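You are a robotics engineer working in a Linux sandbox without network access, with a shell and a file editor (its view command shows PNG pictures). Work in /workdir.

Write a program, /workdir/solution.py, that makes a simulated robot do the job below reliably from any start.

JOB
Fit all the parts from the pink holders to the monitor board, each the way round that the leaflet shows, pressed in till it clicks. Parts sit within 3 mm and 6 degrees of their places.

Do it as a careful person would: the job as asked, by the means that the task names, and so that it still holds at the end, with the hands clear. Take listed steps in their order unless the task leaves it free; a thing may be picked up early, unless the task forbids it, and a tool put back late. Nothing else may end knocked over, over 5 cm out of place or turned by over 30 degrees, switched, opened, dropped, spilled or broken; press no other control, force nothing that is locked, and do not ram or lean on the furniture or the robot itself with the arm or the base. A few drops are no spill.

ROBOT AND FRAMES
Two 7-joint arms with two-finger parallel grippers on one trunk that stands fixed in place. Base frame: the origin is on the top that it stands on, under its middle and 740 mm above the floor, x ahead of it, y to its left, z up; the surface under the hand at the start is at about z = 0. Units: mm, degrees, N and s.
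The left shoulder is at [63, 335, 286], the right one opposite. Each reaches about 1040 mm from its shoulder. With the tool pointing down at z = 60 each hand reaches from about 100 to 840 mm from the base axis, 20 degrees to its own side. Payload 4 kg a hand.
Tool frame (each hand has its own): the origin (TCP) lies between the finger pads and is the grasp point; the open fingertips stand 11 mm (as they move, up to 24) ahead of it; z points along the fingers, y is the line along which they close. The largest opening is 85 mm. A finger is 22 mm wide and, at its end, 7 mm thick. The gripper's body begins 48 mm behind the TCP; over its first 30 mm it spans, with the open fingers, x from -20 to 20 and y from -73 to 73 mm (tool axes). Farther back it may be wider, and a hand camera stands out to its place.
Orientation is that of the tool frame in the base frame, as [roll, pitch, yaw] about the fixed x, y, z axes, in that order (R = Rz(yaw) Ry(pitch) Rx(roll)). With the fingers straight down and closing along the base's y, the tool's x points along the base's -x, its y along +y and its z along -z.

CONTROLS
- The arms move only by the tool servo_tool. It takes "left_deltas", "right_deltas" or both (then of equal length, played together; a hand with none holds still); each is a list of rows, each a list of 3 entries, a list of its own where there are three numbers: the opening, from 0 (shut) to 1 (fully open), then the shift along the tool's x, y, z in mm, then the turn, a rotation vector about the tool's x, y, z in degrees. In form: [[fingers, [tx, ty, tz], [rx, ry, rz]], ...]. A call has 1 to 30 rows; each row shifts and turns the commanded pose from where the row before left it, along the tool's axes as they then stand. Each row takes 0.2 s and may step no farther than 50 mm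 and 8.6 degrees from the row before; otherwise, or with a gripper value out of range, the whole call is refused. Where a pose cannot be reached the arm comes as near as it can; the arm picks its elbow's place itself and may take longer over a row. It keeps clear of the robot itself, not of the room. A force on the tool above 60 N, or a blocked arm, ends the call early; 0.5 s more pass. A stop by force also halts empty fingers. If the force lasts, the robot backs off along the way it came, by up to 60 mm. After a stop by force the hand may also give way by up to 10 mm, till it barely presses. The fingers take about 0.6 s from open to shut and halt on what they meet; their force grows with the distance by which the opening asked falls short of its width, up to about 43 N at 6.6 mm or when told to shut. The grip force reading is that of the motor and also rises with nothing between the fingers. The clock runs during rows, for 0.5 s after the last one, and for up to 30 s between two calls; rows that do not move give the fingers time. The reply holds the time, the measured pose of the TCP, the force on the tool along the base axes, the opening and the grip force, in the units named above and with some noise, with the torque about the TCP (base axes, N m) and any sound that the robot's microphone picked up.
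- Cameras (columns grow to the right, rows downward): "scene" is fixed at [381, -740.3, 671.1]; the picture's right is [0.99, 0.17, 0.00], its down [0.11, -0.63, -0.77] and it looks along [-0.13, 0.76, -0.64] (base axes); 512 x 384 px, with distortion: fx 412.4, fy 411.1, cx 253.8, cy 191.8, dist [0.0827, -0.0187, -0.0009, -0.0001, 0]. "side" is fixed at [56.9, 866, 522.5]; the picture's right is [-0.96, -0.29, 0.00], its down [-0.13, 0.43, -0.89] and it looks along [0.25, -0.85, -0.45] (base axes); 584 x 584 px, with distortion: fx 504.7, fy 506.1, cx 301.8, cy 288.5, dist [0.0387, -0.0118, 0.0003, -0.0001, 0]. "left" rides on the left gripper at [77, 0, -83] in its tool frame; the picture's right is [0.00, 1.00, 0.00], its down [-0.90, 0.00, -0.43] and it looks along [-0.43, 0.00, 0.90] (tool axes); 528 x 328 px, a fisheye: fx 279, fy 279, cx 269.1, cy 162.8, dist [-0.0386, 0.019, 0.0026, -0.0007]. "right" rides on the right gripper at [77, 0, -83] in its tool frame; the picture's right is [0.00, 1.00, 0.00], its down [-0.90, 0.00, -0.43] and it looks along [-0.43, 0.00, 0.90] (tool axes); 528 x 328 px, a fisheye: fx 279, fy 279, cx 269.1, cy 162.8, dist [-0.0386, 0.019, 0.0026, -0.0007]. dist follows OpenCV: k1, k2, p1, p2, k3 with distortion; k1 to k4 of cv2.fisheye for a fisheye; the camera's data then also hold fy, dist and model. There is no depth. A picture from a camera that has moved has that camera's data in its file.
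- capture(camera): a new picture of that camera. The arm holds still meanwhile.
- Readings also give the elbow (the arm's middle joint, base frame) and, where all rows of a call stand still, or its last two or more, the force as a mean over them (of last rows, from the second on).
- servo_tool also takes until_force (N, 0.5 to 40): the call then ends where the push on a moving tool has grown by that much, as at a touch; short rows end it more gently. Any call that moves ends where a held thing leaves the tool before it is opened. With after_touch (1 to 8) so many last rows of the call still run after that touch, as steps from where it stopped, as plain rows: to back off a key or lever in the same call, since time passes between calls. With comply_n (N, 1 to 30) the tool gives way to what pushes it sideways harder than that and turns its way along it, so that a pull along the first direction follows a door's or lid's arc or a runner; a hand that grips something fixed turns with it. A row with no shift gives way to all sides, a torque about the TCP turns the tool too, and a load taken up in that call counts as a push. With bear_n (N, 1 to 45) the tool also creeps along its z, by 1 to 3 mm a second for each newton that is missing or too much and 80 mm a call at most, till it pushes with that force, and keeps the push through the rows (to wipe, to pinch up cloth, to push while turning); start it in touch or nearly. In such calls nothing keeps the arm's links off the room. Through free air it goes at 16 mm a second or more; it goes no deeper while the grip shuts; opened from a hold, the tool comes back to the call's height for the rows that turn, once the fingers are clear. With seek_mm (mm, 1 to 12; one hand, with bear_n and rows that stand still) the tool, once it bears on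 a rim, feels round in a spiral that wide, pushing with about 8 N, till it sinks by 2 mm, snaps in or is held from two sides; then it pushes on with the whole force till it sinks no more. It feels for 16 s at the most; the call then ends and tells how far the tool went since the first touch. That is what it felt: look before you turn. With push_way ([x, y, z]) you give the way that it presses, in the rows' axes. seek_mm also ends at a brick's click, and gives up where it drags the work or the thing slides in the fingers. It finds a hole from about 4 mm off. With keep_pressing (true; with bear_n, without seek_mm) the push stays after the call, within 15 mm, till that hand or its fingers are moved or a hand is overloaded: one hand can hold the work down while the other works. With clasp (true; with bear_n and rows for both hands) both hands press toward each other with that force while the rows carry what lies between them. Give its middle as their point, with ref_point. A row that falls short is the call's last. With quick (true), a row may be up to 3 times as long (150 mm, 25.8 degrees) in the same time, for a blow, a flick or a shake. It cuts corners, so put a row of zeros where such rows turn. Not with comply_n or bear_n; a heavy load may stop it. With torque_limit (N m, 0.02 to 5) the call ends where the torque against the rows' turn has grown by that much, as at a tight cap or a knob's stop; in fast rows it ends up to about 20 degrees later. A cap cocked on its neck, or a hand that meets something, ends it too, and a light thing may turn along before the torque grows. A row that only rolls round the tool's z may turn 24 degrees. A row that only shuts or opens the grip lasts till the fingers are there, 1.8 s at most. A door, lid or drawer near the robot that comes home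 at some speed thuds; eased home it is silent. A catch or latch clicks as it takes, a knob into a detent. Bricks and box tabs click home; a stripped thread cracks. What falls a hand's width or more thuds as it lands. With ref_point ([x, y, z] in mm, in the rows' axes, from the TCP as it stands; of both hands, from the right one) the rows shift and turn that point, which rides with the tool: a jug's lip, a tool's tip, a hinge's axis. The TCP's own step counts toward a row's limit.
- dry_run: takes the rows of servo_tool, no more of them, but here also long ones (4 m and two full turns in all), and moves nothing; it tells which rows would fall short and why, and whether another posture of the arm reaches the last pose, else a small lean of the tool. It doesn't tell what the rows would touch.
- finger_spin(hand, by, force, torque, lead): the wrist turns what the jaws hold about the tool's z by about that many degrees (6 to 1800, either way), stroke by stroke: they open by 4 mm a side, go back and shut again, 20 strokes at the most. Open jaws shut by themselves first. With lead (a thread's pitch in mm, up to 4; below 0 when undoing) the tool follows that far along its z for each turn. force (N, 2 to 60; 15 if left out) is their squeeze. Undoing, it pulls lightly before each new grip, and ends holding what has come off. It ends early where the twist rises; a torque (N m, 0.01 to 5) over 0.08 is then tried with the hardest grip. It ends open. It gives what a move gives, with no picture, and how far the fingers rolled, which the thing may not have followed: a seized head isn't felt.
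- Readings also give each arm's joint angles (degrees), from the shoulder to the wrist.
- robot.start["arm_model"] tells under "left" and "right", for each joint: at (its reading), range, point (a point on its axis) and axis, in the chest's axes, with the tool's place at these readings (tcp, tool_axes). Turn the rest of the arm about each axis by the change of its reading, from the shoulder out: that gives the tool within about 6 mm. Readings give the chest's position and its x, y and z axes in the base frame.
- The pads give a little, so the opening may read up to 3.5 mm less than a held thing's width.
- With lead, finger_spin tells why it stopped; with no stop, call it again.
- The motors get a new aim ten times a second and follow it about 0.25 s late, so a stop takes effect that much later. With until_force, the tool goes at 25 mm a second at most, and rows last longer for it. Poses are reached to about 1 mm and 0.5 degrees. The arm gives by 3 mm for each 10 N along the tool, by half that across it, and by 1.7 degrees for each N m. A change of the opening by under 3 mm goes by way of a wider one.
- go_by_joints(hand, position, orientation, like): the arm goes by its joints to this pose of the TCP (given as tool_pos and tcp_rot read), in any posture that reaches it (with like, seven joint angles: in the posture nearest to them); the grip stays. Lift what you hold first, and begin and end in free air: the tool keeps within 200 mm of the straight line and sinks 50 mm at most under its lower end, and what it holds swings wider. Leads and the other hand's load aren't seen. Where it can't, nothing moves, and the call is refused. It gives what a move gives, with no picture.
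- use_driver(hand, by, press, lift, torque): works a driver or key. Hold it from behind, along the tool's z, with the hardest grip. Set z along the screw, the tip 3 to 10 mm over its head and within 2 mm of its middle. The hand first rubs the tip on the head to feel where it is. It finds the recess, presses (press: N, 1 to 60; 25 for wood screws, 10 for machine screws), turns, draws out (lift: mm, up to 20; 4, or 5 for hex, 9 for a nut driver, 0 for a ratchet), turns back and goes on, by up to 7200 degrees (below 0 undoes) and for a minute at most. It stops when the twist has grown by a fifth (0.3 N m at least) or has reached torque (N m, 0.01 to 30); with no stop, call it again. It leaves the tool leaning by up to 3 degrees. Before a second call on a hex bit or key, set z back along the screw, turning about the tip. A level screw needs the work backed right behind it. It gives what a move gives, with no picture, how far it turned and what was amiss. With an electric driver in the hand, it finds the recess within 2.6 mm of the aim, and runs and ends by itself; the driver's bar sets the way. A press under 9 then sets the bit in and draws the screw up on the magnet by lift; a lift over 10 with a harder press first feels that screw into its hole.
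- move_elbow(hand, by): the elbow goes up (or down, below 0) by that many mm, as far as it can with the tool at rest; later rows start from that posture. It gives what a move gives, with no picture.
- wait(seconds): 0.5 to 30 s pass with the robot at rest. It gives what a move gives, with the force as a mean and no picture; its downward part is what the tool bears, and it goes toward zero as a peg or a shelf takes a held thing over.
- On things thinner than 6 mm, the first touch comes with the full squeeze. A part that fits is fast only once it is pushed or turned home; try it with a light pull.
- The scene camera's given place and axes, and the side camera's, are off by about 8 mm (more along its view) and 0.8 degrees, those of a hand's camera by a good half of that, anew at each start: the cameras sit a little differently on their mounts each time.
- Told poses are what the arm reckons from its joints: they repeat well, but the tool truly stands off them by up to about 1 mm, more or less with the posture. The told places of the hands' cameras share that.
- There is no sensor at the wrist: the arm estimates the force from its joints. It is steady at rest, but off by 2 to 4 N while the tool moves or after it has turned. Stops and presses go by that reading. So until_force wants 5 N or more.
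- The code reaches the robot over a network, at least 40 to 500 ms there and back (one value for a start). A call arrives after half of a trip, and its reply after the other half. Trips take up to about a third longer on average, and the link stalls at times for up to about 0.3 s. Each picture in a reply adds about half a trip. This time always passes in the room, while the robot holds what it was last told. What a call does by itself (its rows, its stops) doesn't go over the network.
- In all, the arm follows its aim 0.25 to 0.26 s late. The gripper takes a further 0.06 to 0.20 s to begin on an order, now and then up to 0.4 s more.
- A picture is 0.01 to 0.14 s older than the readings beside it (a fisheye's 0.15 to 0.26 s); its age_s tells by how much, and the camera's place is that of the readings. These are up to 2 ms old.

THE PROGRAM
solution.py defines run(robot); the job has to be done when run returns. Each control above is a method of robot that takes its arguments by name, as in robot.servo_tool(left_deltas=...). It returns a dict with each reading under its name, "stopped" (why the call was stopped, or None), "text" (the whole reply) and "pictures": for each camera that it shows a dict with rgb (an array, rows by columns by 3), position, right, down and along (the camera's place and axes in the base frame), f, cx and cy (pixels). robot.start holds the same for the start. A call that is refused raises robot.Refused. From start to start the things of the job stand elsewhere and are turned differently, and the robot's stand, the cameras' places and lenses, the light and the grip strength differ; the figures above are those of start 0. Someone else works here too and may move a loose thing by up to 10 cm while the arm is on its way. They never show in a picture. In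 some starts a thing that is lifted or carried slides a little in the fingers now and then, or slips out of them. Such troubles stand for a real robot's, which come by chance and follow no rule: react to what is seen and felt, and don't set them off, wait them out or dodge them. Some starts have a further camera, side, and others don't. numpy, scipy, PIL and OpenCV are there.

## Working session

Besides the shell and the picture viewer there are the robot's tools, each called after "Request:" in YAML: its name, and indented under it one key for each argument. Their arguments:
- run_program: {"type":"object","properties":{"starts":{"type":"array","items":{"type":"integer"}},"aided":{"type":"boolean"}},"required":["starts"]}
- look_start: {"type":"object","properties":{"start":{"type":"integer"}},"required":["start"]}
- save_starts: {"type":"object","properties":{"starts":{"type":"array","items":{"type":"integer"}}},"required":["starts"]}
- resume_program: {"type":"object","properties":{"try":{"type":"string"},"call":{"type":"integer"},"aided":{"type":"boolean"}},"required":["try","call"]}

Start 0 reads:
t: 0.0
left_tool_pos: [485.6, 396.4, 320.8]
left_tcp_rot: [180.0, 0.0, -179.9]
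left_ft_force: [0.0, 0.0, 0.0]
left_torque: [0.0, 0.0, 0.0]
left_opening: 85.2
left_grasp_force: 0.1
left_joint angles: [32.7, 24.2, 63.2, 85.3, -21.6, 83.7, -149.2]
left_elbow: [214.1, 241.0, 667.0]
right_tool_pos: [364.1, -97.9, 343.9]
right_tcp_rot: [-180.0, 0.1, -179.8]
right_ft_force: [0.0, 0.0, 0.0]
right_torque: [0.0, 0.0, 0.0]
right_opening: 85.2
right_grasp_force: 0.0
right_joint angles: [19.8, 11.0, -21.5, 88.3, 4.1, 81.4, 138.6]
right_elbow: [135.1, -308.9, 699.1]
chest position: [-0.0, 0.1, 285.7]
chest axes: [[1.0, 0.0004, 0.0], [-0.0004, 1.0, 0.0], [0.0, 0.0, 1.0]]
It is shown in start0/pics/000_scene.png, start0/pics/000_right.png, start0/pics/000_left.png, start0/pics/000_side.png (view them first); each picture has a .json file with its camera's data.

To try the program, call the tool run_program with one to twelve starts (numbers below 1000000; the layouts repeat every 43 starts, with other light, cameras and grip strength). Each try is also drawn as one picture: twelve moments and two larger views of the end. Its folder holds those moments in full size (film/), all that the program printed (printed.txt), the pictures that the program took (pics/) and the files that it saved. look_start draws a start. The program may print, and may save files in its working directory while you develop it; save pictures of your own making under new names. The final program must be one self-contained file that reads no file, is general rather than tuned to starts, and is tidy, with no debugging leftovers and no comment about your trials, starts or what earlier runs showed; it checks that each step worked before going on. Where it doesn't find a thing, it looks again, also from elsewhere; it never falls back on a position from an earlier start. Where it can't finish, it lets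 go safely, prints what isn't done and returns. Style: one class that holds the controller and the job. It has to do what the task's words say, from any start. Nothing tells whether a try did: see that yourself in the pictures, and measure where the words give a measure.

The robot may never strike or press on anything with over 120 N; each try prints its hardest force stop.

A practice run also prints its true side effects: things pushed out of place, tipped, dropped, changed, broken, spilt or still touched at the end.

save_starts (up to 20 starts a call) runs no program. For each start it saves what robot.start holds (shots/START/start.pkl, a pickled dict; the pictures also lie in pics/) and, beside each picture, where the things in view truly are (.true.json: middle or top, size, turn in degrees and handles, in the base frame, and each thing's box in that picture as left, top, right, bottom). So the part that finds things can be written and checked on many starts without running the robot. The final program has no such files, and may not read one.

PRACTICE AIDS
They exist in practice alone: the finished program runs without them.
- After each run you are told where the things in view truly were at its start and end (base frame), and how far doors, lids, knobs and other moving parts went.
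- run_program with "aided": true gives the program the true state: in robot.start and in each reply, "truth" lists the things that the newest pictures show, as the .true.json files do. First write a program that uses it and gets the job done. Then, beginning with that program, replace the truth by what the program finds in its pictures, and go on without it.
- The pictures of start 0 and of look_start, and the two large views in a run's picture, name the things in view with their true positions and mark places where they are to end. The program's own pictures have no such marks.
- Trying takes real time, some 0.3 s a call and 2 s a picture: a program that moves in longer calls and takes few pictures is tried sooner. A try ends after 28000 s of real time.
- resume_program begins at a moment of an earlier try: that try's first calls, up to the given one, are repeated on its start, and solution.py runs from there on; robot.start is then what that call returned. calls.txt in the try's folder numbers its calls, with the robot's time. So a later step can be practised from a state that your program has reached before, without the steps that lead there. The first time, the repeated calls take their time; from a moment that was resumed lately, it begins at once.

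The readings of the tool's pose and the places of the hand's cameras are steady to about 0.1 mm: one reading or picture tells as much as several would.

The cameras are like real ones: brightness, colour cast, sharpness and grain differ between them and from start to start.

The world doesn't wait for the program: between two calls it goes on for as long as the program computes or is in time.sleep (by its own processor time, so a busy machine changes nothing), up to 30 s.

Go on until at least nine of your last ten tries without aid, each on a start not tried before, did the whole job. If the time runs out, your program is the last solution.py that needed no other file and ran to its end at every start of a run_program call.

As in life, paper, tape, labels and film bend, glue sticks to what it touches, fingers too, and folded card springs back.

```bash
cd /workdir; ls -laR . | head -50; cat start0/pics/*.json; nproc; free -g
```

```text
.:
total 16
drwxr-xr-x  4 agent agent 4096 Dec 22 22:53 .
drwxr-xr-x 22 root  root  4096 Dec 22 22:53 ..
drwxr-xr-x  2 agent agent 4096 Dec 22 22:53 pics
drwxr-xr-x  3 agent agent 4096 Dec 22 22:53 start0

./pics:
total 8
drwxr-xr-x 2 agent agent 4096 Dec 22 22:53 .
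drwxr-xr-x 4 agent agent 4096 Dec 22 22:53 ..

./start0:
total 12
drwxr-xr-x 3 agent agent 4096 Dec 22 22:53 .
drwxr-xr-x 4 agent agent 4096 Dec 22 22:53 ..
drwxr-xr-x 2 agent agent 4096 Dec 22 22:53 pics

./start0/pics:
total 1288
drwxr-xr-x 2 agent agent   4096 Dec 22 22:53 .
drwxr-xr-x 3 agent agent   4096 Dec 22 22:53 ..
-rw-r--r-- 1 agent agent    269 Jan  1  1970 000_left.json
-rw-r--r-- 1 agent agent 222029 Jan  1  1970 000_left.png
-rw-r--r-- 1 agent agent    269 Jan  1  1970 000_right.json
-rw-r--r-- 1 agent agent 274343 Jan  1  1970 000_right.png
-rw-r--r-- 1 agent agent    273 Jan  1  1970 000_scene.json
-rw-r--r-- 1 agent agent 262388 Jan  1  1970 000_scene.png
-rw-r--r-- 1 agent agent    273 Jan  1  1970 000_side.json
-rw-r--r-- 1 agent agent 525201 Jan  1  1970 000_side.png
{"position": [408.9, 395.3, 404.2], "right": [-0.0014, 1.0, -0.0001], "down": [0.9024, 0.0013, 0.4308], "along": [0.4308, 0.0005, -0.9024], "f": 279.0, "cx": 269.1, "cy": 162.8, "fy": 279.0, "dist": [-0.0386, 0.019, 0.0026, -0.0007], "model": "fisheye", "age_s": 0.187}{"position": [286.5, -98.0, 426.7], "right": [-0.0031, 1.0, -0.0008], "down": [0.9015, 0.0032, 0.4327], "along": [0.4327, 0.0006, -0.9015], "f": 279.0, "cx": 269.1, "cy": 162.8, "fy": 279.0, "dist": [-0.0386, 0.019, 0.0026, -0.0007], "model": "fisheye", "age_s": 0.191}{"position": [381.0, -740.3, 671.1], "right": [0.986, 0.1666, 0.0], "down": [0.107, -0.6332, -0.7666], "along": [-0.1277, 0.7558, -0.6422], "f": 412.4, "cx": 253.8, "cy": 191.8, "fy": 411.1, "dist": [0.0827, -0.0187, -0.0009, -0.0001, 0], "model": "radial", "age_s": 0.097}{"position": [56.9, 866.0, 522.5], "right": [-0.9584, -0.2856, 0.0], "down": [-0.1296, 0.4349, -0.8911], "along": [0.2545, -0.854, -0.4539], "f": 504.7, "cx": 301.8, "cy": 288.5, "fy": 506.1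, "dist": [0.0387, -0.0118, 0.0003, -0.0001, 0], "model": "radial", "age_s": 0.088}2
               total        used        free      shared  buff/cache   available
Mem:               3           0           3           0           0           3
Swap:              0           0           0
```

View /workdir/start0/pics/000_scene.png

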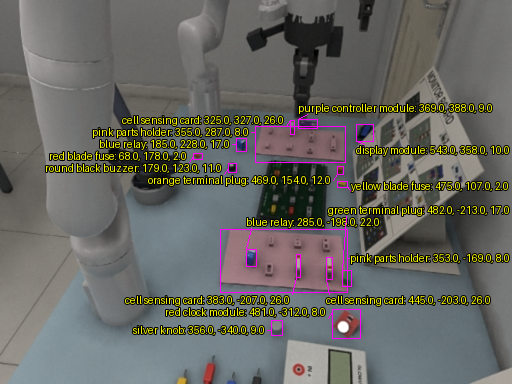

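View /workdir/start0/pics/000_right.png

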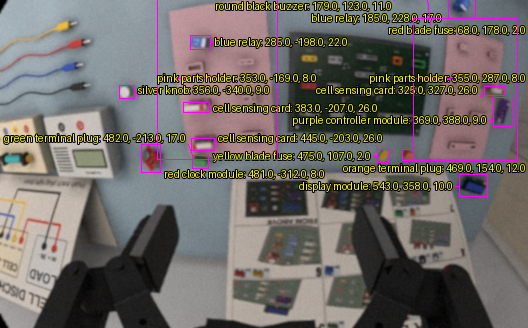

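View /workdir/start0/pics/000_left.png

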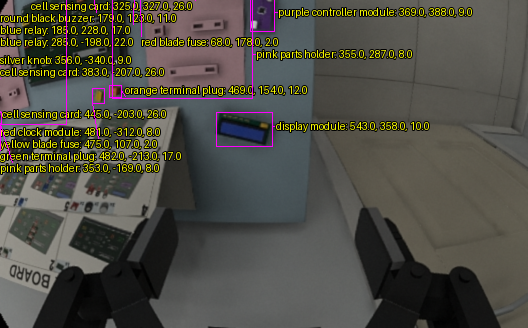

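View /workdir/start0/pics/000_side.png

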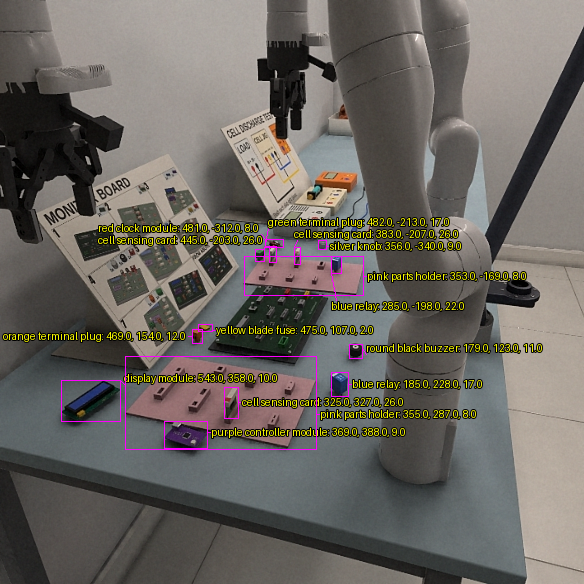

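Request:
save_starts:
  starts: [0,1,2,3,4,5,6,7,8,9,10,11,12,13,14,15,16,17,18,19]

```text
shots/0: start.pkl, pics/000_scene.true.json, pics/000_right.true.json, pics/000_left.true.json, pics/000_side.true.json
shots/1: start.pkl, pics/000_scene.true.json, pics/000_right.true.json, pics/000_left.true.json, pics/000_side.true.json
shots/2: start.pkl, pics/000_scene.true.json, pics/000_right.true.json, pics/000_left.true.json, pics/000_side.true.json
shots/3: start.pkl, pics/000_scene.true.json, pics/000_right.true.json, pics/000_left.true.json, pics/000_side.true.json
shots/4: start.pkl, pics/000_scene.true.json, pics/000_right.true.json, pics/000_left.true.json, pics/000_side.true.json
shots/5: start.pkl, pics/000_scene.true.json, pics/000_right.true.json, pics/000_left.true.json, pics/000_side.true.json
shots/6: start.pkl, pics/000_scene.true.json, pics/000_right.true.json, pics/000_left.true.json, pics/000_side.true.json
shots/7: start.pkl, pics/000_scene.true.json, pics/000_right.true.json, pics/000_left.true.json, pics/000_side.true.json
shots/8: start.pkl, pics/000_scene.true.json, pics/000_right.true.json, pics/000_left.true.json, pics/000_side.true.json
shots/9: start.pkl, pics/000_scene.true.json, pics/000_right.true.json, pics/000_left.true.json, pics/000_side.true.json
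shots/10: start.pkl, pics/000_scene.true.json, pics/000_right.true.json, pics/000_left.true.json, pics/000_side.true.json
shots/11: start.pkl, pics/000_scene.true.json, pics/000_right.true.json, pics/000_left.true.json, pics/000_side.true.json
shots/12: start.pkl, pics/000_scene.true.json, pics/000_right.true.json, pics/000_left.true.json, pics/000_side.true.json
shots/13: start.pkl, pics/000_scene.true.json, pics/000_right.true.json, pics/000_left.true.json, pics/000_side.true.json
shots/14: start.pkl, pics/000_scene.true.json, pics/000_right.true.json, pics/000_left.true.json, pics/000_side.true.json
shots/15: start.pkl, pics/000_scene.true.json, pics/000_right.true.json, pics/000_left.true.json, pics/000_side.true.json
shots/16: start.pkl, pics/000_scene.true.json, pics/000_right.true.json, pics/000_left.true.json, pics/000_side.true.json
shots/17: start.pkl, pics/000_scene.true.json, pics/000_right.true.json, pics/000_left.true.json, pics/000_side.true.json
shots/18: start.pkl, pics/000_scene.true.json, pics/000_right.true.json, pics/000_left.true.json, pics/000_side.true.json
shots/19: start.pkl, pics/000_scene.true.json, pics/000_right.true.json, pics/000_left.true.json, pics/000_side.true.json
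```

Request:
look_start:
  start: 1

```text
t: 0.0
left_tool_pos: [398.1, 520.2, 287.9]
left_tcp_rot: [-179.9, 0.0, -179.9]
left_ft_force: [0.0, 0.0, 0.0]
left_torque: [0.0, 0.0, 0.0]
left_opening: 85.1
left_grasp_force: 0.0
left_joint angles: [-6.7, 12.8, 28.5, 96.8, -6.4, 72.0, -143.4]
left_elbow: [155.1, 347.1, 695.0]
right_tool_pos: [370.5, 64.6, 337.4]
right_tcp_rot: [179.9, -0.1, -179.9]
right_ft_force: [0.0, 0.0, 0.0]
right_torque: [0.0, 0.0, 0.0]
right_opening: 85.1
right_grasp_force: 0.0
right_joint angles: [54.2, 26.4, 4.6, 66.4, -2.2, 87.2, 130.1]
right_elbow: [174.1, -181.0, 662.2]
chest position: [0.1, -0.0, 285.7]
chest axes: [[1.0, 0.0004, 0.0], [-0.0004, 1.0, 0.0], [0.0, 0.0, 1.0]]
pictures: runs/002_start1/pics/000_scene.png, runs/002_start1/pics/000_right.png, runs/002_start1/pics/000_left.png, runs/002_start1/pics/000_side.png
```

```bash
cd /workdir; cat shots/0/pics/000_scene.true.json; echo; cat shots/0/pics/000_right.true.json; python3 -c "
import pickle
d=pickle.load(open('shots/0/start.pkl','rb'))
for k,v in d.items():
    if k=='pictures':
        for c,p in v.items(): print(c,{a:(b if a!='rgb' else b.shape) for a,b in p.items()})
    else: print(k,v)
"; python3 -c "import cv2,scipy,numpy,sys;print(cv2.__version__,scipy.__version__,numpy.__version__,sys.version)"; pip list 2>/dev/null; which gcc g++ cc
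```

```text
{"time_s": 0.0, "things": [{"name": "cell sensing card", "centre": [325.0, 327.0, 26.0], "size": [34.0, 8.0, 37.0], "yaw": -90.0, "tilt": 0, "foot_top_z": [7.0, 44.0], "box": [290, 120, 294, 134]}, {"name": "cell sensing card", "centre": [445.0, -203.0, 26.0], "size": [34.0, 8.0, 37.0], "yaw": 94.0, "tilt": 0, "foot_top_z": [7.0, 44.0], "box": [326, 257, 332, 279]}, {"name": "cell sensing card", "centre": [383.0, -207.0, 26.0], "size": [34.0, 8.0, 37.0], "yaw": -86.0, "tilt": 0, "foot_top_z": [7.0, 44.0], "box": [296, 254, 300, 277]}, {"name": "purple controller module", "centre": [369.0, 388.0, 9.0], "size": [52.0, 28.0, 18.0], "yaw": 174.0, "tilt": 0, "foot_top_z": [0.0, 18.0], "box": [298, 119, 317, 128]}, {"name": "display module", "centre": [543.0, 358.0, 10.0], "size": [80.0, 36.0, 19.0], "yaw": 76.0, "tilt": 0, "foot_top_z": [0.0, 19.0], "box": [356, 124, 373, 141]}, {"name": "red clock module", "centre": [481.0, -312.0, 8.0], "size": [34.0, 38.0, 17.0], "yaw": 143.0, "tilt": 29, "foot_top_z": [-8.0, 25.0], "box": [332, 309, 360, 338]}, {"name": "round black buzzer", "centre": [179.0, 123.0, 11.0], "size": [23.0, 23.0, 21.0], "yaw": 69.0, "tilt": 0, "foot_top_z": [0.0, 21.0], "box": [228, 163, 236, 172]}, {"name": "silver knob", "centre": [356.0, -340.0, 9.0], "size": [20.0, 20.0, 17.0], "yaw": 100.0, "tilt": 0, "foot_top_z": [0.0, 17.0], "box": [271, 320, 282, 335]}, {"name": "blue relay", "centre": [185.0, 228.0, 17.0], "size": [23.0, 16.0, 33.0], "yaw": 148.0, "tilt": 0, "foot_top_z": [0.0, 33.0], "box": [236, 138, 246, 151]}, {"name": "blue relay", "centre": [285.0, -198.0, 22.0], "size": [23.0, 16.0, 33.0], "yaw": -101.0, "tilt": 0, "foot_top_z": [5.0, 38.0], "box": [246, 249, 256, 266]}, {"name": "red blade fuse", "centre": [68.0, 178.0, 2.0], "size":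 [19.0, 5.0, 19.0], "yaw": -32.0, "tilt": 88, "foot_top_z": [-1.0, 5.0], "box": [193, 153, 202, 159]}, {"name": "yellow blade fuse", "centre": [475.0, 107.0, 2.0], "size": [19.0, 5.0, 19.0], "yaw": 157.0, "tilt": 88, "foot_top_z": [-1.0, 5.0], "box": [337, 181, 347, 187]}, {"name": "green terminal plug", "centre": [482.0, -213.0, 17.0], "size": [23.0, 12.0, 23.0], "yaw": -99.0, "tilt": 0, "foot_top_z": [5.0, 28.0], "box": [342, 270, 351, 286]}, {"name": "orange terminal plug", "centre": [469.0, 154.0, 12.0], "size": [13.0, 12.0, 23.0], "yaw": -16.0, "tilt": 0, "foot_top_z": [0.0, 23.0], "box": [337, 166, 343, 174]}, {"name": "pink parts holder", "centre": [353.0, -169.0, 8.0], "size": [152.0, 256.0, 15.0], "yaw": -86.0, "tilt": 0, "foot_top_z": [0.0, 15.0], "box": [220, 229, 347, 292]}, {"name": "pink parts holder", "centre": [355.0, 287.0, 8.0], "size": [152.0, 256.0, 15.0], "yaw": -90.0, "tilt": 0, "foot_top_z": [0.0, 15.0], "box": [255, 126, 345, 162]}]}
{"time_s": 0.0, "things": [{"name": "cell sensing card", "centre": [325.0, 327.0, 26.0], "size": [34.0, 8.0, 37.0], "yaw": -90.0, "tilt": 0, "foot_top_z": [7.0, 44.0], "box": [484, 86, 505, 95]}, {"name": "cell sensing card", "centre": [445.0, -203.0, 26.0], "size": [34.0, 8.0, 37.0], "yaw": 94.0, "tilt": 0, "foot_top_z": [7.0, 44.0], "box": [191, 138, 214, 150]}, {"name": "cell sensing card", "centre": [383.0, -207.0, 26.0], "size": [34.0, 8.0, 37.0], "yaw": -86.0, "tilt": 0, "foot_top_z": [7.0, 44.0], "box": [183, 102, 209, 112]}, {"name": "purple controller module", "centre": [369.0, 388.0, 9.0], "size": [52.0, 28.0, 18.0], "yaw": 174.0, "tilt": 0, "foot_top_z": [0.0, 18.0], "box": [493, 97, 512, 126]}, {"name": "display module", "centre": [543.0, 358.0, 10.0], "size": [80.0, 36.0, 19.0], "yaw": 76.0, "tilt": 0, "foot_top_z":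 [0.0, 19.0], "box": [459, 174, 487, 196]}, {"name": "red clock module", "centre": [481.0, -312.0, 8.0], "size": [34.0, 38.0, 17.0], "yaw": 143.0, "tilt": 29, "foot_top_z": [-8.0, 25.0], "box": [141, 144, 160, 172]}, {"name": "round black buzzer", "centre": [179.0, 123.0, 11.0], "size": [23.0, 23.0, 21.0], "yaw": 69.0, "tilt": 0, "foot_top_z": [0.0, 21.0], "box": [398, -22, 419, -2]}, {"name": "silver knob", "centre": [356.0, -340.0, 9.0], "size": [20.0, 20.0, 17.0], "yaw": 100.0, "tilt": 0, "foot_top_z": [0.0, 17.0], "box": [119, 85, 134, 98]}, {"name": "blue relay", "centre": [185.0, 228.0, 17.0], "size": [23.0, 16.0, 33.0], "yaw": 148.0, "tilt": 0, "foot_top_z": [0.0, 33.0], "box": [448, -8, 475, 18]}, {"name": "blue relay", "centre": [285.0, -198.0, 22.0], "size": [23.0, 16.0, 33.0], "yaw": -101.0, "tilt": 0, "foot_top_z": [5.0, 38.0], "box": [190, 35, 210, 49]}, {"name": "red blade fuse", "centre": [68.0, 178.0, 2.0], "size": [19.0, 5.0, 19.0], "yaw": -32.0, "tilt": 88, "foot_top_z": [-1.0, 5.0], "box": [421, -72, 440, -54]}, {"name": "yellow blade fuse", "centre": [475.0, 107.0, 2.0], "size": [19.0, 5.0, 19.0], "yaw": 157.0, "tilt": 88, "foot_top_z": [-1.0, 5.0], "box": [377, 149, 389, 162]}, {"name": "green terminal plug", "centre": [482.0, -213.0, 17.0], "size": [23.0, 12.0, 23.0], "yaw": -99.0, "tilt": 0, "foot_top_z": [5.0, 28.0], "box": [192, 155, 208, 168]}, {"name": "orange terminal plug", "centre": [469.0, 154.0, 12.0], "size": [13.0, 12.0, 23.0], "yaw": -16.0, "tilt": 0, "foot_top_z": [0.0, 23.0], "box": [402, 149, 413, 160]}, {"name": "pink parts holder", "centre": [353.0, -169.0, 8.0], "size": [152.0, 256.0, 15.0], "yaw": -86.0, "tilt": 0, "foot_top_z": [0.0, 15.0], "box": [157, -2, 277, 159]}, {"name": "pink parts holder", "centre": [355.0, 287.0, 8.0],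 "size": [152.0, 256.0, 15.0], "yaw": -90.0, "tilt": 0, "foot_top_z": [0.0, 15.0], "box": [413, 18, 517, 160]}]}stopped None
text t: 0.0
left_tool_pos: [485.6, 396.4, 320.8]
left_tcp_rot: [180.0, 0.0, -179.9]
left_ft_force: [0.0, 0.0, 0.0]
left_torque: [0.0, 0.0, 0.0]
left_opening: 85.2
left_grasp_force: 0.1
left_joint angles: [32.7, 24.2, 63.2, 85.3, -21.6, 83.7, -149.2]
left_elbow: [214.1, 241.0, 667.0]
right_tool_pos: [364.1, -97.9, 343.9]
right_tcp_rot: [-180.0, 0.1, -179.8]
right_ft_force: [0.0, 0.0, 0.0]
right_torque: [0.0, 0.0, 0.0]
right_opening: 85.2
right_grasp_force: 0.0
right_joint angles: [19.8, 11.0, -21.5, 88.3, 4.1, 81.4, 138.6]
right_elbow: [135.1, -308.9, 699.1]
chest position: [-0.0, 0.1, 285.7]
chest axes: [[1.0, 0.0004, 0.0], [-0.0004, 1.0, 0.0], [0.0, 0.0, 1.0]]
t 0.0
left_tool_pos [485.6, 396.4, 320.8]
left_tcp_rot [180.0, 0.0, -179.9]
left_ft_force [0.0, 0.0, 0.0]
left_torque [0.0, 0.0, 0.0]
left_opening 85.2
left_grasp_force 0.1
left_joint angles [32.7, 24.2, 63.2, 85.3, -21.6, 83.7, -149.2]
left_elbow [214.1, 241.0, 667.0]
right_tool_pos [364.1, -97.9, 343.9]
right_tcp_rot [-180.0, 0.1, -179.8]
right_ft_force [0.0, 0.0, 0.0]
right_torque [0.0, 0.0, 0.0]
right_opening 85.2
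right_grasp_force 0.0
right_joint angles [19.8, 11.0, -21.5, 88.3, 4.1, 81.4, 138.6]
right_elbow [135.1, -308.9, 699.1]
chest position [-0.0, 0.1, 285.7]
chest axes [[1.0, 0.0004, 0.0], [-0.0004, 1.0, 0.0], [0.0, 0.0, 1.0]]
scene {'position': array([ 381. , -740.3,  671.1]), 'right': array([0.986 , 0.1666, 0.    ]), 'down': array([ 0.107 , -0.6332, -0.7666]), 'along': array([-0.1277,  0.7558, -0.6422]), 'f': 412.4, 'cx': 253.8, 'cy': 191.8, 'fy': 411.1, 'dist': array([ 0.0827, -0.0187, -0.0009, -0.0001,  0.    ]), 'model': 'radial', 'age_s': 0.097, 'rgb': (384, 512, 3)}
right {'position': array([286.5, -98. , 426.7]), 'right': array([-3.1e-03,  1.0e+00, -8.0e-04]), 'down': array([0.9015, 0.0032, 0.4327]), 'along': array([ 4.327e-01,  6.000e-04, -9.015e-01]), 'f': 279.0, 'cx': 269.1, 'cy': 162.8, 'fy': 279.0, 'dist': array([-0.0386,  0.019 ,  0.0026, -0.0007]), 'model': 'fisheye', 'age_s': 0.191, 'rgb': (328, 528, 3)}
left {'position': array([408.9, 395.3, 404.2]), 'right': array([-1.4e-03,  1.0e+00, -1.0e-04]), 'down': array([0.9024, 0.0013, 0.4308]), 'along': array([ 4.308e-01,  5.000e-04, -9.024e-01]), 'f': 279.0, 'cx': 269.1, 'cy': 162.8, 'fy': 279.0, 'dist': array([-0.0386,  0.019 ,  0.0026, -0.0007]), 'model': 'fisheye', 'age_s': 0.187, 'rgb': (328, 528, 3)}
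side {'position': array([ 56.9, 866. , 522.5]), 'right': array([-0.9584, -0.2856,  0.    ]), 'down': array([-0.1296,  0.4349, -0.8911]), 'along': array([ 0.2545, -0.854 , -0.4539]), 'f': 504.7, 'cx': 301.8, 'cy': 288.5, 'fy': 506.1, 'dist': array([ 0.0387, -0.0118,  0.0003, -0.0001,  0.    ]), 'model': 'radial', 'age_s': 0.088, 'rgb': (584, 584, 3)}
arm_model {'left': {'at': [32.69, 24.24, 63.22, 85.31, -21.6, 83.69, -149.22], 'range': [[-175.0, 175.0], [-126.0, 126.0], [-175.0, 175.0], [2.0, 145.0], [-175.0, 175.0], [-117.0, 117.0], [-175.0, 175.0]], 'point': [[60.0, 330.0, -128.3], [62.9, 334.5, 0.0], [139.0, 293.2, 191.9], [214.5, 241.4, 381.4], [395.2, 342.4, 356.1], [485.7, 396.2, 344.5], [485.8, 396.1, 177.1]], 'axis': [[0.0, 0.0, -1.0], [0.5401, 0.8416, 0.0], [0.3455, -0.2217, 0.9119], [-0.4418, 0.8188, 0.3665], [0.8534, 0.5096, -0.1098], [-0.5126, 0.8586, 0.0006], [-0.0002, 0.0006, -1.0]], 'slides': [False, False, False, False, False, False, False], 'tcp': [485.7, 396.2, 35.0], 'tool_axes': [[-1.0, -0.0011, 0.0002], [-0.0011, 1.0, 0.0006], [-0.0002, 0.0006, -1.0]]}, 'right': {'at': [19.76, 10.98, -21.54, 88.28, 4.13, 81.45, 138.62], 'range': [[-175.0, 175.0], [-126.0, 126.0], [-175.0, 175.0], [2.0, 145.0], [-175.0, 175.0], [-117.0, 117.0], [-175.0, 175.0]], 'point': [[60.0, -330.0, -128.3], [61.8, -335.1, 0.0], [101.7, -327.5, 206.6], [135.2, -309.2, 413.5], [285.3, -167.6, 383.2], [363.6, -98.0, 367.6], [363.8, -97.9, 200.1]], 'axis': [[0.0, 0.0, 1.0], [-0.3381, 0.9411, 0.0], [-0.1792, -0.0644, -0.9817], [-0.6537, 0.7535, 0.0699], [-0.7403, -0.6559, 0.1475], [-0.6633, 0.7484, -0.0014], [-0.0018, 0.0002, 1.0]], 'slides': [False, False, False, False, False, False, False], 'tcp': [364.1, -98.0, 58.1], 'tool_axes': [[-1.0, -0.0029, -0.0018], [-0.0029, 1.0, -0.0002],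 [0.0018, -0.0002, -1.0]]}}
4.12.0 1.16.1 2.3.5 3.13.15 (main, Aug  5 2026, 12:25:43) [GCC 15.3.0]which: no gcc in (/usr/local/sbin:/usr/local/bin:/usr/sbin:/usr/bin:/sbin:/bin)
which: no g++ in (/usr/local/sbin:/usr/local/bin:/usr/sbin:/usr/bin:/sbin:/bin)
which: no cc in (/usr/local/sbin:/usr/local/bin:/usr/sbin:/usr/bin:/sbin:/bin)
```

View /workdir/runs/002_start1/pics/000_scene.png

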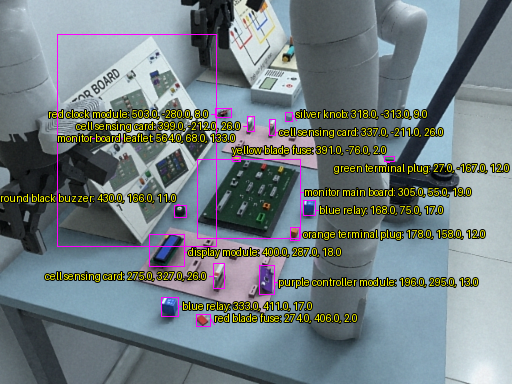

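Request:
save_starts:
  starts: [20,21,22,23,24,25,26,27,28,29,30,31,32,33,34,35,36,37,38,39]

```text
shots/20: start.pkl, pics/000_scene.true.json, pics/000_right.true.json, pics/000_left.true.json, pics/000_side.true.json
shots/21: start.pkl, pics/000_scene.true.json, pics/000_right.true.json, pics/000_left.true.json, pics/000_side.true.json
shots/22: start.pkl, pics/000_scene.true.json, pics/000_right.true.json, pics/000_left.true.json, pics/000_side.true.json
shots/23: start.pkl, pics/000_scene.true.json, pics/000_right.true.json, pics/000_left.true.json, pics/000_side.true.json
shots/24: start.pkl, pics/000_scene.true.json, pics/000_right.true.json, pics/000_left.true.json, pics/000_side.true.json
shots/25: start.pkl, pics/000_scene.true.json, pics/000_right.true.json, pics/000_left.true.json, pics/000_side.true.json
shots/26: start.pkl, pics/000_scene.true.json, pics/000_right.true.json, pics/000_left.true.json, pics/000_side.true.json
shots/27: start.pkl, pics/000_scene.true.json, pics/000_right.true.json, pics/000_left.true.json, pics/000_side.true.json
shots/28: start.pkl, pics/000_scene.true.json, pics/000_right.true.json, pics/000_left.true.json, pics/000_side.true.json
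shots/29: start.pkl, pics/000_scene.true.json, pics/000_right.true.json, pics/000_left.true.json, pics/000_side.true.json
shots/30: start.pkl, pics/000_scene.true.json, pics/000_right.true.json, pics/000_left.true.json, pics/000_side.true.json
shots/31: start.pkl, pics/000_scene.true.json, pics/000_right.true.json, pics/000_left.true.json, pics/000_side.true.json
shots/32: start.pkl, pics/000_scene.true.json, pics/000_right.true.json, pics/000_left.true.json, pics/000_side.true.json
shots/33: start.pkl, pics/000_scene.true.json, pics/000_right.true.json, pics/000_left.true.json, pics/000_side.true.json
shots/34: start.pkl, pics/000_scene.true.json, pics/000_right.true.json, pics/000_left.true.json, pics/000_side.true.json
shots/35: start.pkl, pics/000_scene.true.json, pics/000_right.true.json, pics/000_left.true.json, pics/000_side.true.json
shots/36: start.pkl, pics/000_scene.true.json, pics/000_right.true.json, pics/000_left.true.json, pics/000_side.true.json
shots/37: start.pkl, pics/000_scene.true.json, pics/000_right.true.json, pics/000_left.true.json, pics/000_side.true.json
shots/38: start.pkl, pics/000_scene.true.json, pics/000_right.true.json, pics/000_left.true.json, pics/000_side.true.json
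shots/39: start.pkl, pics/000_scene.true.json, pics/000_right.true.json, pics/000_left.true.json, pics/000_side.true.json
```

Request:
save_starts:
  starts: [40,41,42,43,44]

```text
shots/40: start.pkl, pics/000_scene.true.json, pics/000_right.true.json, pics/000_left.true.json, pics/000_side.true.json
shots/41: start.pkl, pics/000_scene.true.json, pics/000_right.true.json, pics/000_left.true.json, pics/000_side.true.json
shots/42: start.pkl, pics/000_scene.true.json, pics/000_right.true.json, pics/000_left.true.json, pics/000_side.true.json
shots/43: start.pkl, pics/000_scene.true.json, pics/000_right.true.json, pics/000_left.true.json, pics/000_side.true.json
shots/44: start.pkl, pics/000_scene.true.json, pics/000_right.true.json, pics/000_left.true.json, pics/000_side.true.json
```

```bash
cd /workdir; mkdir -p tools view; cat > tools/lst.py <<'E'
import json,glob,sys
for s in range(45):
    th={}
    for f in glob.glob(f'shots/{s}/pics/*.true.json'):
        for t in json.load(open(f))['things']:
            th[(t['name'],tuple(t['centre']))]=t
    print('== start',s)
    for k,t in sorted(th.items()):
        if 'holder' in t['name'] or 'board' in t['name'] or t['foot_top_z'][0]>2:
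            print('   ',t['name'],t['centre'],t['size'],t['yaw'],t['tilt'],t['foot_top_z'], {a:b for a,b in t.items() if a not in ('name','centre','size','yaw','tilt','foot_top_z','box')} or '')
E
python3 tools/lst.py | head -150
```

```text
== start 0
    blue relay [285.0, -198.0, 22.0] [23.0, 16.0, 33.0] -101.0 0 [5.0, 38.0] 
    cell sensing card [325.0, 327.0, 26.0] [34.0, 8.0, 37.0] -90.0 0 [7.0, 44.0] 
    cell sensing card [383.0, -207.0, 26.0] [34.0, 8.0, 37.0] -86.0 0 [7.0, 44.0] 
    cell sensing card [445.0, -203.0, 26.0] [34.0, 8.0, 37.0] 94.0 0 [7.0, 44.0] 
    green terminal plug [482.0, -213.0, 17.0] [23.0, 12.0, 23.0] -99.0 0 [5.0, 28.0] 
    pink parts holder [353.0, -169.0, 8.0] [152.0, 256.0, 15.0] -86.0 0 [0.0, 15.0] 
    pink parts holder [355.0, 287.0, 8.0] [152.0, 256.0, 15.0] -90.0 0 [0.0, 15.0] 
== start 1
    cell sensing card [275.0, 327.0, 26.0] [34.0, 8.0, 37.0] -90.0 0 [7.0, 44.0] 
    cell sensing card [337.0, -211.0, 26.0] [34.0, 8.0, 37.0] -91.0 0 [7.0, 44.0] 
    cell sensing card [399.0, -212.0, 26.0] [34.0, 8.0, 37.0] 89.0 0 [7.0, 44.0] 
    display module [400.0, 287.0, 18.0] [80.0, 36.0, 19.0] -90.0 0 [8.0, 27.0] 
    monitor board leaflet [564.0, 68.0, 133.0] [420.0, 193.0, 265.0] -89.0 0 [0.0, 265.0] 
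    monitor main board [305.0, 55.0, 19.0] [244.0, 164.0, 37.0] -90.0 0 [0.0, 37.0] 
== start 2
    blue relay [227.0, -205.0, 22.0] [23.0, 16.0, 33.0] 14.0 0 [5.0, 38.0] 
    cell sensing card [254.0, 269.0, 26.0] [34.0, 8.0, 37.0] -89.0 0 [7.0, 44.0] 
    cell sensing card [337.0, -273.0, 26.0] [34.0, 8.0, 37.0] -86.0 0 [7.0, 44.0] 
    cell sensing card [399.0, -269.0, 26.0] [34.0, 8.0, 37.0] 94.0 0 [7.0, 44.0] 
    monitor board leaflet [562.0, 19.0, 133.0] [420.0, 193.0, 265.0] -91.0 0 [0.0, 265.0] 
    monitor main board [305.0, 5.0, 19.0] [244.0, 164.0, 37.0] -90.0 0 [0.0, 37.0] 
    round black buzzer [311.0, 215.0, 16.0] [23.0, 23.0, 21.0] 83.0 0 [5.0, 26.0] 
== start 3
    blue relay [285.0, 286.0, 22.0] [23.0, 16.0, 33.0] -38.0 0 [5.0, 38.0] 
    cell sensing card [325.0, 327.0, 26.0] [34.0, 8.0, 37.0] -90.0 0 [7.0, 44.0] 
    cell sensing card [380.0, -213.0, 26.0] [34.0, 8.0, 37.0] -93.0 0 [7.0, 44.0] 
    cell sensing card [442.0, -217.0, 26.0] [34.0, 8.0, 37.0] 87.0 0 [7.0, 44.0] Traceback (most recent call last):
  File "/workdir/tools/lst.py", line 9, in <module>
    if 'holder' in t['name'] or 'board' in t['name'] or t['foot_top_z'][0]>2:
                                                        ~^^^^^^^^^^^^^^
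KeyError: 'foot_top_z'
```

```bash
cd /workdir; cat > tools/mont.py <<'E'
import cv2,sys,numpy as np,pickle
cam=sys.argv[1]; ss=[int(a) for a in sys.argv[2:]]
ims=[]
for s in ss:
    d=pickle.load(open(f'shots/{s}/start.pkl','rb'))
    im=d['pictures'][cam]['rgb'][:,:,::-1].copy()
    im=cv2.resize(im,(512,384))
    cv2.putText(im,str(s),(5,20),0,0.7,(0,255,255),2); ims.append(im)
while len(ims)%3: ims.append(ims[0]*0)
cv2.imwrite('view/m.png',np.vstack([np.hstack(ims[i:i+3]) for i in range(0,len(ims),3)]))
E
python3 tools/mont.py scene 0 1 2 3 4 5 6 7 8; ls shots/0/pics
```

```text
000_left.json
000_left.png
000_left.true.json
000_right.json
000_right.png
000_right.true.json
000_scene.json
000_scene.png
000_scene.true.json
000_side.json
000_side.png
000_side.true.json
```

View /workdir/view/m.png

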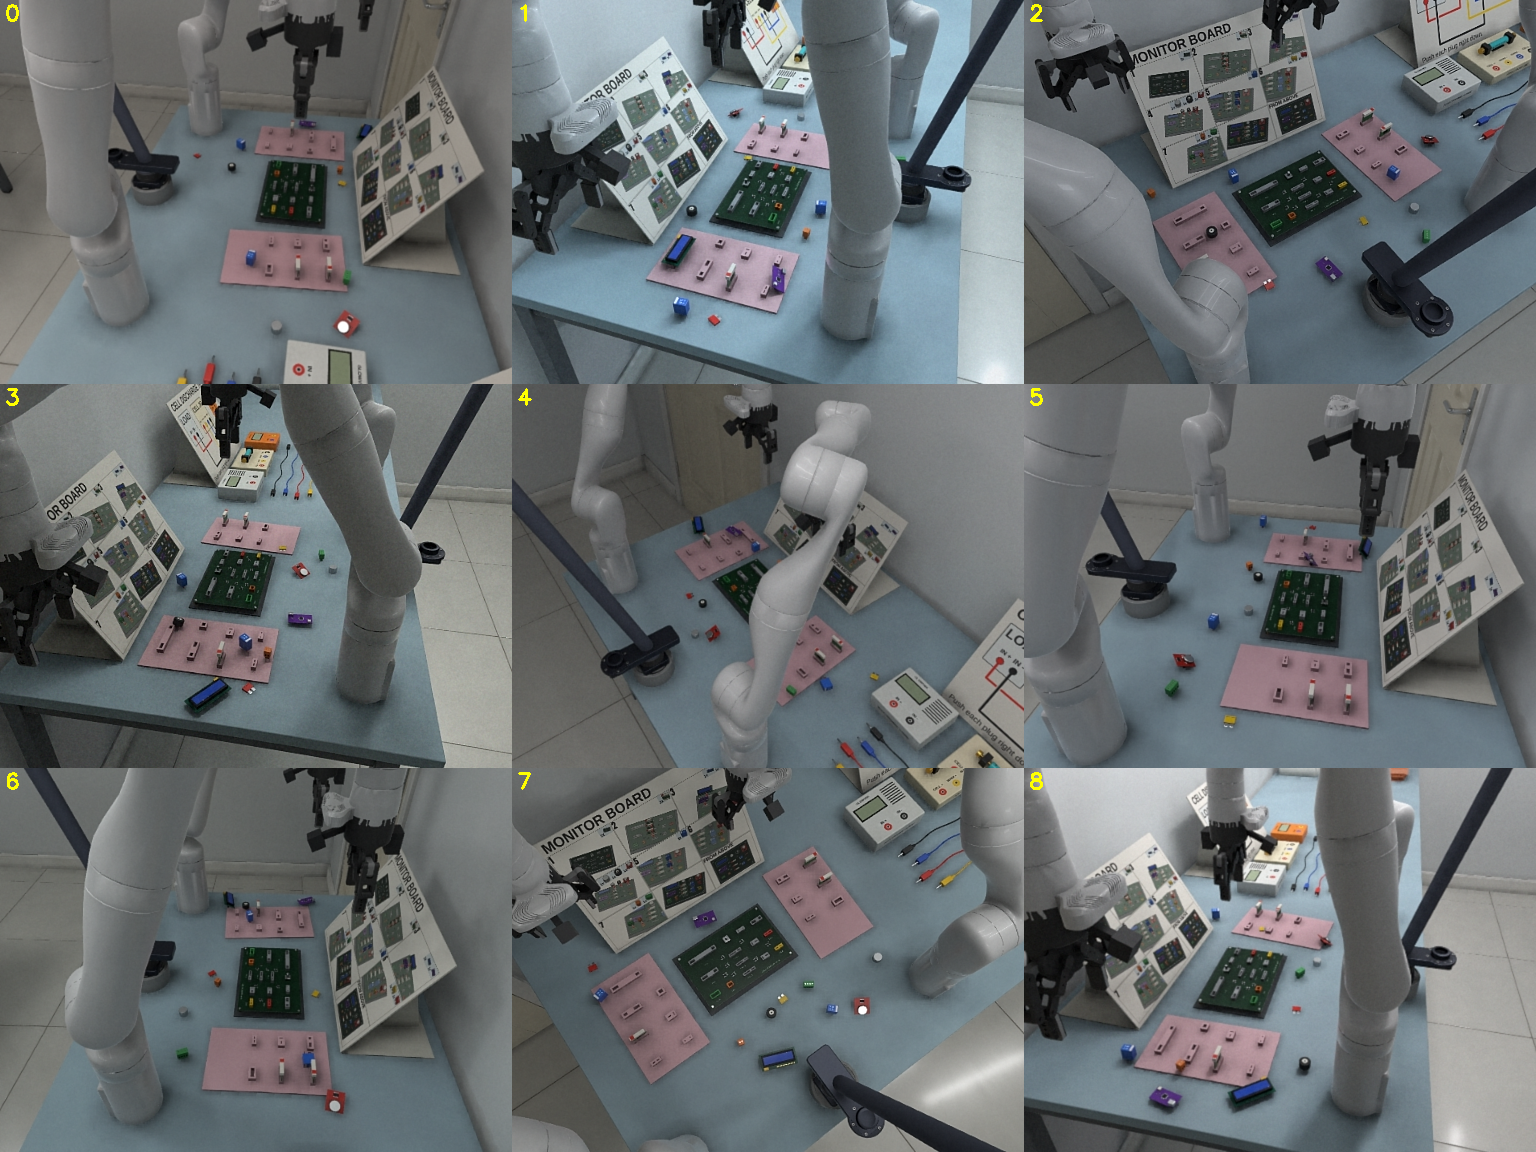

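```bash
cd /workdir; cat > tools/lst.py <<'E'
import json,glob,sys,collections
by=collections.defaultdict(list)
for s in range(45):
    th={}
    for f in glob.glob(f'shots/{s}/pics/*.true.json'):
        for t in json.load(open(f))['things']:
            th[(t['name'],tuple(t.get('centre',t.get('top',[]))))]=t
    for k,t in sorted(th.items()):
        by[t['name']].append((s,t))
for n in by:
    print('==',n,len(by[n]))
    if len(sys.argv)>1 and any(a in n for a in sys.argv[1:]):
      for s,t in by[n]:
        print('  ',s,*[b for a,b in t.items() if a not in ('name','box')])
    else: print('    ',by[n][0])
E
python3 tools/lst.py main leaflet holder
```

```text
== blue relay 90
     (0, {'name': 'blue relay', 'centre': [185.0, 228.0, 17.0], 'size': [23.0, 16.0, 33.0], 'yaw': 148.0, 'tilt': 0, 'foot_top_z': [0.0, 33.0], 'box': [136, -103, 167, -75]})
== cell sensing card 135
     (0, {'name': 'cell sensing card', 'centre': [325.0, 327.0, 26.0], 'size': [34.0, 8.0, 37.0], 'yaw': -90.0, 'tilt': 0, 'foot_top_z': [7.0, 44.0], 'box': [199, -24, 230, -13]})
== display module 45
     (0, {'name': 'display module', 'centre': [543.0, 358.0, 10.0], 'size': [80.0, 36.0, 19.0], 'yaw': 76.0, 'tilt': 0, 'foot_top_z': [0.0, 19.0], 'box': [216, 112, 272, 146]})
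== green terminal plug 45
     (0, {'name': 'green terminal plug', 'centre': [482.0, -213.0, 17.0], 'size': [23.0, 12.0, 23.0], 'yaw': -99.0, 'tilt': 0, 'foot_top_z': [5.0, 28.0], 'box': [-12, 112, 1, 123]})
== orange terminal plug 45
     (0, {'name': 'orange terminal plug', 'centre': [469.0, 154.0, 12.0], 'size': [13.0, 12.0, 23.0], 'yaw': -16.0, 'tilt': 0, 'foot_top_z': [0.0, 23.0], 'box': [109, 85, 121, 97]})
== pink parts holder 18
   0 [353.0, -169.0, 8.0] [152.0, 256.0, 15.0] -86.0 0 [0.0, 15.0]
   0 [355.0, 287.0, 8.0] [152.0, 256.0, 15.0] -90.0 0 [0.0, 15.0]
   4 [323.0, -185.0, 8.0] [152.0, 256.0, 15.0] -85.0 0 [0.0, 15.0]
   5 [367.0, -167.0, 8.0] [152.0, 256.0, 15.0] -90.0 0 [0.0, 15.0]
   6 [296.0, 255.0, 8.0] [152.0, 256.0, 15.0] -86.0 0 [0.0, 15.0]
   7 [359.0, -237.0, 8.0] [152.0, 256.0, 15.0] -93.0 0 [0.0, 15.0]
   10 [343.0, 277.0, 8.0] [152.0, 256.0, 15.0] -91.0 0 [0.0, 15.0]
   12 [312.0, -225.0, 8.0] [152.0, 256.0, 15.0] -86.0 0 [0.0, 15.0]
   13 [372.0, 322.0, 8.0] [152.0, 256.0, 15.0] -88.0 0 [0.0, 15.0]
   16 [370.0, 293.0, 8.0] [152.0, 256.0, 15.0] -86.0 0 [0.0, 15.0]
   22 [355.0, -177.0, 8.0] [152.0, 256.0, 15.0] -90.0 0 [0.0, 15.0]
   27 [362.0, -183.0, 8.0] [152.0, 256.0, 15.0] -91.0 0 [0.0, 15.0]
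   32 [372.0, 306.0, 8.0] [152.0, 256.0, 15.0] -94.0 0 [0.0, 15.0]
   33 [355.0, -227.0, 8.0] [152.0, 256.0, 15.0] -90.0 0 [0.0, 15.0]
   33 [355.0, 237.0, 8.0] [152.0, 256.0, 15.0] -90.0 0 [0.0, 15.0]
   37 [365.0, -168.0, 8.0] [152.0, 256.0, 15.0] -93.0 0 [0.0, 15.0]
   39 [351.0, 284.0, 8.0] [152.0, 256.0, 15.0] -91.0 0 [0.0, 15.0]
   40 [320.0, -240.0, 8.0] [152.0, 256.0, 15.0] -92.0 0 [0.0, 15.0]
== purple controller module 45
     (0, {'name': 'purple controller module', 'centre': [369.0, 388.0, 9.0], 'size': [52.0, 28.0, 18.0], 'yaw': 174.0, 'tilt': 0, 'foot_top_z': [0.0, 18.0], 'box': [250, -6, 274, 31]})
== red blade fuse 45
     (0, {'name': 'red blade fuse', 'centre': [68.0, 178.0, 2.0], 'size': [19.0, 5.0, 19.0], 'yaw': -32.0, 'tilt': 88, 'foot_top_z': [-1.0, 5.0], 'box': [128, -131, 137, -126]})
== red clock module 45
     (0, {'name': 'red clock module', 'centre': [481.0, -312.0, 8.0], 'size': [34.0, 38.0, 17.0], 'yaw': 143.0, 'tilt': 29, 'foot_top_z': [-8.0, 25.0], 'box': [-26, 108, -17, 131]})
== round black buzzer 45
     (0, {'name': 'round black buzzer', 'centre': [179.0, 123.0, 11.0], 'size': [23.0, 23.0, 21.0], 'yaw': 69.0, 'tilt': 0, 'foot_top_z': [0.0, 21.0], 'box': [82, -86, 110, -61]})
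== silver knob 45
     (0, {'name': 'silver knob', 'centre': [356.0, -340.0, 9.0], 'size': [20.0, 20.0, 17.0], 'yaw': 100.0, 'tilt': 0, 'foot_top_z': [0.0, 17.0], 'box': [-35, 67, -31, 77]})
== yellow blade fuse 45
     (0, {'name': 'yellow blade fuse', 'centre': [475.0, 107.0, 2.0], 'size': [19.0, 5.0, 19.0], 'yaw': 157.0, 'tilt': 88, 'foot_top_z': [-1.0, 5.0], 'box': [92, 88, 104, 103]})
== monitor board leaflet 37
   1 [564.0, 68.0, 133.0] [420.0, 193.0, 265.0] -89.0 0 [0.0, 265.0]
   2 [562.0, 19.0, 133.0] [420.0, 193.0, 265.0] -91.0 0 [0.0, 265.0]
   4 [617.0, 55.0, 133.0] [420.0, 193.0, 265.0] -90.0 0 [0.0, 265.0]
   5 [617.0, 55.0, 133.0] [420.0, 193.0, 265.0] -90.0 0 [0.0, 265.0]
   6 [555.0, 6.0, 133.0] [420.0, 193.0, 265.0] -90.0 0 [0.0, 265.0]
   7 [617.0, 12.0, 133.0] [420.0, 193.0, 265.0] -90.0 0 [0.0, 265.0]
   8 [608.0, 53.0, 133.0] [420.0, 193.0, 265.0] -92.0 0 [0.0, 265.0]
   9 [610.0, 39.0, 133.0] [420.0, 193.0, 265.0] -89.0 0 [0.0, 265.0]
   11 [565.0, 24.0, 133.0] [420.0, 193.0, 265.0] -90.0 0 [0.0, 265.0]
   12 [567.0, 5.0, 133.0] [420.0, 193.0, 265.0] -90.0 0 [0.0, 265.0]
   13 [617.0, 55.0, 133.0] [420.0, 193.0, 265.0] -90.0 0 [0.0, 265.0]
   14 [604.0, 6.0, 133.0] [420.0, 193.0, 265.0] -90.0 0 [0.0, 265.0]
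   15 [617.0, 55.0, 133.0] [420.0, 193.0, 265.0] -90.0 0 [0.0, 265.0]
   17 [608.0, 52.0, 133.0] [420.0, 193.0, 265.0] -89.0 0 [0.0, 265.0]
   19 [617.0, 5.0, 133.0] [420.0, 193.0, 265.0] -90.0 0 [0.0, 265.0]
   20 [567.0, 5.0, 133.0] [420.0, 193.0, 265.0] -90.0 0 [0.0, 265.0]
   21 [558.0, 21.0, 133.0] [420.0, 193.0, 265.0] -89.0 0 [0.0, 265.0]
   23 [567.0, 105.0, 133.0] [420.0, 193.0, 265.0] -90.0 0 [0.0, 265.0]
   24 [597.0, 99.0, 133.0] [420.0, 193.0, 265.0] -87.0 0 [0.0, 265.0]
   25 [567.0, 5.0, 133.0] [420.0, 193.0, 265.0] -90.0 0 [0.0, 265.0]
   26 [555.0, -79.0, 133.0] [420.0, 193.0, 265.0] -90.0 0 [0.0, 265.0]
   27 [617.0, 55.0, 133.0] [420.0, 193.0, 265.0] -90.0 0 [0.0, 265.0]
   28 [567.0, 5.0, 133.0] [420.0, 193.0, 265.0] -90.0 0 [0.0, 265.0]
   29 [617.0, 5.0, 133.0] [420.0, 193.0, 265.0] -90.0 0 [0.0, 265.0]
   31 [564.0, 10.0, 133.0] [420.0, 193.0, 265.0] -90.0 0 [0.0, 265.0]
   32 [617.0, 55.0, 133.0] [420.0, 193.0, 265.0] -90.0 0 [0.0, 265.0]
   34 [561.0, 91.0, 133.0] [420.0, 193.0, 265.0] -90.0 0 [0.0, 265.0]
   35 [552.0, 22.0, 133.0] [420.0, 193.0, 265.0] -90.0 0 [0.0, 265.0]
   36 [617.0, 99.0, 133.0] [420.0, 193.0, 265.0] -90.0 0 [0.0, 265.0]
   37 [617.0, 55.0, 133.0] [420.0, 193.0, 265.0] -90.0 0 [0.0, 265.0]
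   38 [617.0, 55.0, 133.0] [420.0, 193.0, 265.0] -90.0 0 [0.0, 265.0]
   39 [615.0, 35.0, 133.0] [420.0, 193.0, 265.0] -90.0 0 [0.0, 265.0]
   40 [567.0, 5.0, 133.0] [420.0, 193.0, 265.0] -90.0 0 [0.0, 265.0]
   41 [567.0, 5.0, 133.0] [420.0, 193.0, 265.0] -90.0 0 [0.0, 265.0]
   42 [617.0, 55.0, 133.0] [420.0, 193.0, 265.0] -90.0 0 [0.0, 265.0]
   43 [607.0, 52.0, 133.0] [420.0, 193.0, 265.0] -88.0 0 [0.0, 265.0]
   44 [564.0, 67.0, 133.0] [420.0, 193.0, 265.0] -89.0 0 [0.0, 265.0]
== monitor main board 30
   1 [305.0, 55.0, 19.0] [244.0, 164.0, 37.0] -90.0 0 [0.0, 37.0]
   2 [305.0, 5.0, 19.0] [244.0, 164.0, 37.0] -90.0 0 [0.0, 37.0]
   3 [355.0, 55.0, 19.0] [244.0, 164.0, 37.0] -90.0 0 [0.0, 37.0]
   8 [355.0, 55.0, 19.0] [244.0, 164.0, 37.0] -90.0 0 [0.0, 37.0]
   9 [355.0, 55.0, 19.0] [244.0, 164.0, 37.0] -90.0 0 [0.0, 37.0]
   10 [355.0, 55.0, 19.0] [244.0, 164.0, 37.0] -90.0 0 [0.0, 37.0]
   11 [305.0, 5.0, 19.0] [244.0, 164.0, 37.0] -90.0 0 [0.0, 37.0]
   14 [355.0, 55.0, 19.0] [244.0, 164.0, 37.0] -90.0 0 [0.0, 37.0]
   15 [355.0, 55.0, 19.0] [244.0, 164.0, 37.0] -90.0 0 [0.0, 37.0]
   16 [355.0, 55.0, 19.0] [244.0, 164.0, 37.0] -90.0 0 [0.0, 37.0]
   17 [355.0, 55.0, 19.0] [244.0, 164.0, 37.0] -90.0 0 [0.0, 37.0]
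   18 [355.0, 55.0, 19.0] [244.0, 164.0, 37.0] -90.0 0 [0.0, 37.0]
   19 [355.0, 5.0, 19.0] [244.0, 164.0, 37.0] -90.0 0 [0.0, 37.0]
   20 [305.0, 5.0, 19.0] [244.0, 164.0, 37.0] -90.0 0 [0.0, 37.0]
   21 [305.0, 5.0, 19.0] [244.0, 164.0, 37.0] -90.0 0 [0.0, 37.0]
   22 [355.0, 55.0, 19.0] [244.0, 164.0, 37.0] -90.0 0 [0.0, 37.0]
   24 [355.0, 55.0, 19.0] [244.0, 164.0, 37.0] -90.0 0 [0.0, 37.0]
   25 [305.0, 5.0, 19.0] [244.0, 164.0, 37.0] -90.0 0 [0.0, 37.0]
   26 [305.0, 5.0, 19.0] [244.0, 164.0, 37.0] -90.0 0 [0.0, 37.0]
   29 [355.0, 5.0, 19.0] [244.0, 164.0, 37.0] -90.0 0 [0.0, 37.0]
   30 [355.0, 55.0, 19.0] [244.0, 164.0, 37.0] -90.0 0 [0.0, 37.0]
   31 [305.0, 5.0, 19.0] [244.0, 164.0, 37.0] -90.0 0 [0.0, 37.0]
   34 [305.0, 105.0, 19.0] [244.0, 164.0, 37.0] -90.0 0 [0.0, 37.0]
   35 [305.0, 5.0, 19.0] [244.0, 164.0, 37.0] -90.0 0 [0.0, 37.0]
   36 [355.0, 55.0, 19.0] [244.0, 164.0, 37.0] -90.0 0 [0.0, 37.0]
   38 [355.0, 55.0, 19.0] [244.0, 164.0, 37.0] -90.0 0 [0.0, 37.0]
   41 [305.0, 5.0, 19.0] [244.0, 164.0, 37.0] -90.0 0 [0.0, 37.0]
   42 [355.0, 55.0, 19.0] [244.0, 164.0, 37.0] -90.0 0 [0.0, 37.0]
   43 [355.0, 55.0, 19.0] [244.0, 164.0, 37.0] -90.0 0 [0.0, 37.0]
   44 [305.0, 55.0, 19.0] [244.0, 164.0, 37.0] -90.0 0 [0.0, 37.0]
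== door lever 5
     (3, {'name': 'door lever', 'centre': [772.0, 712.0, 281.0], 'handles': [[694.0, 742.0, 282.0]], 'moves': 'turns', 'axis': [-1.0, 0.0, 0.0], 'pivot': [752.0, 672.0, 280.0], 'now': -0.0, 'shut_open': [0.0, 40.0], 'box': [402, 386, 452, 418]})
```

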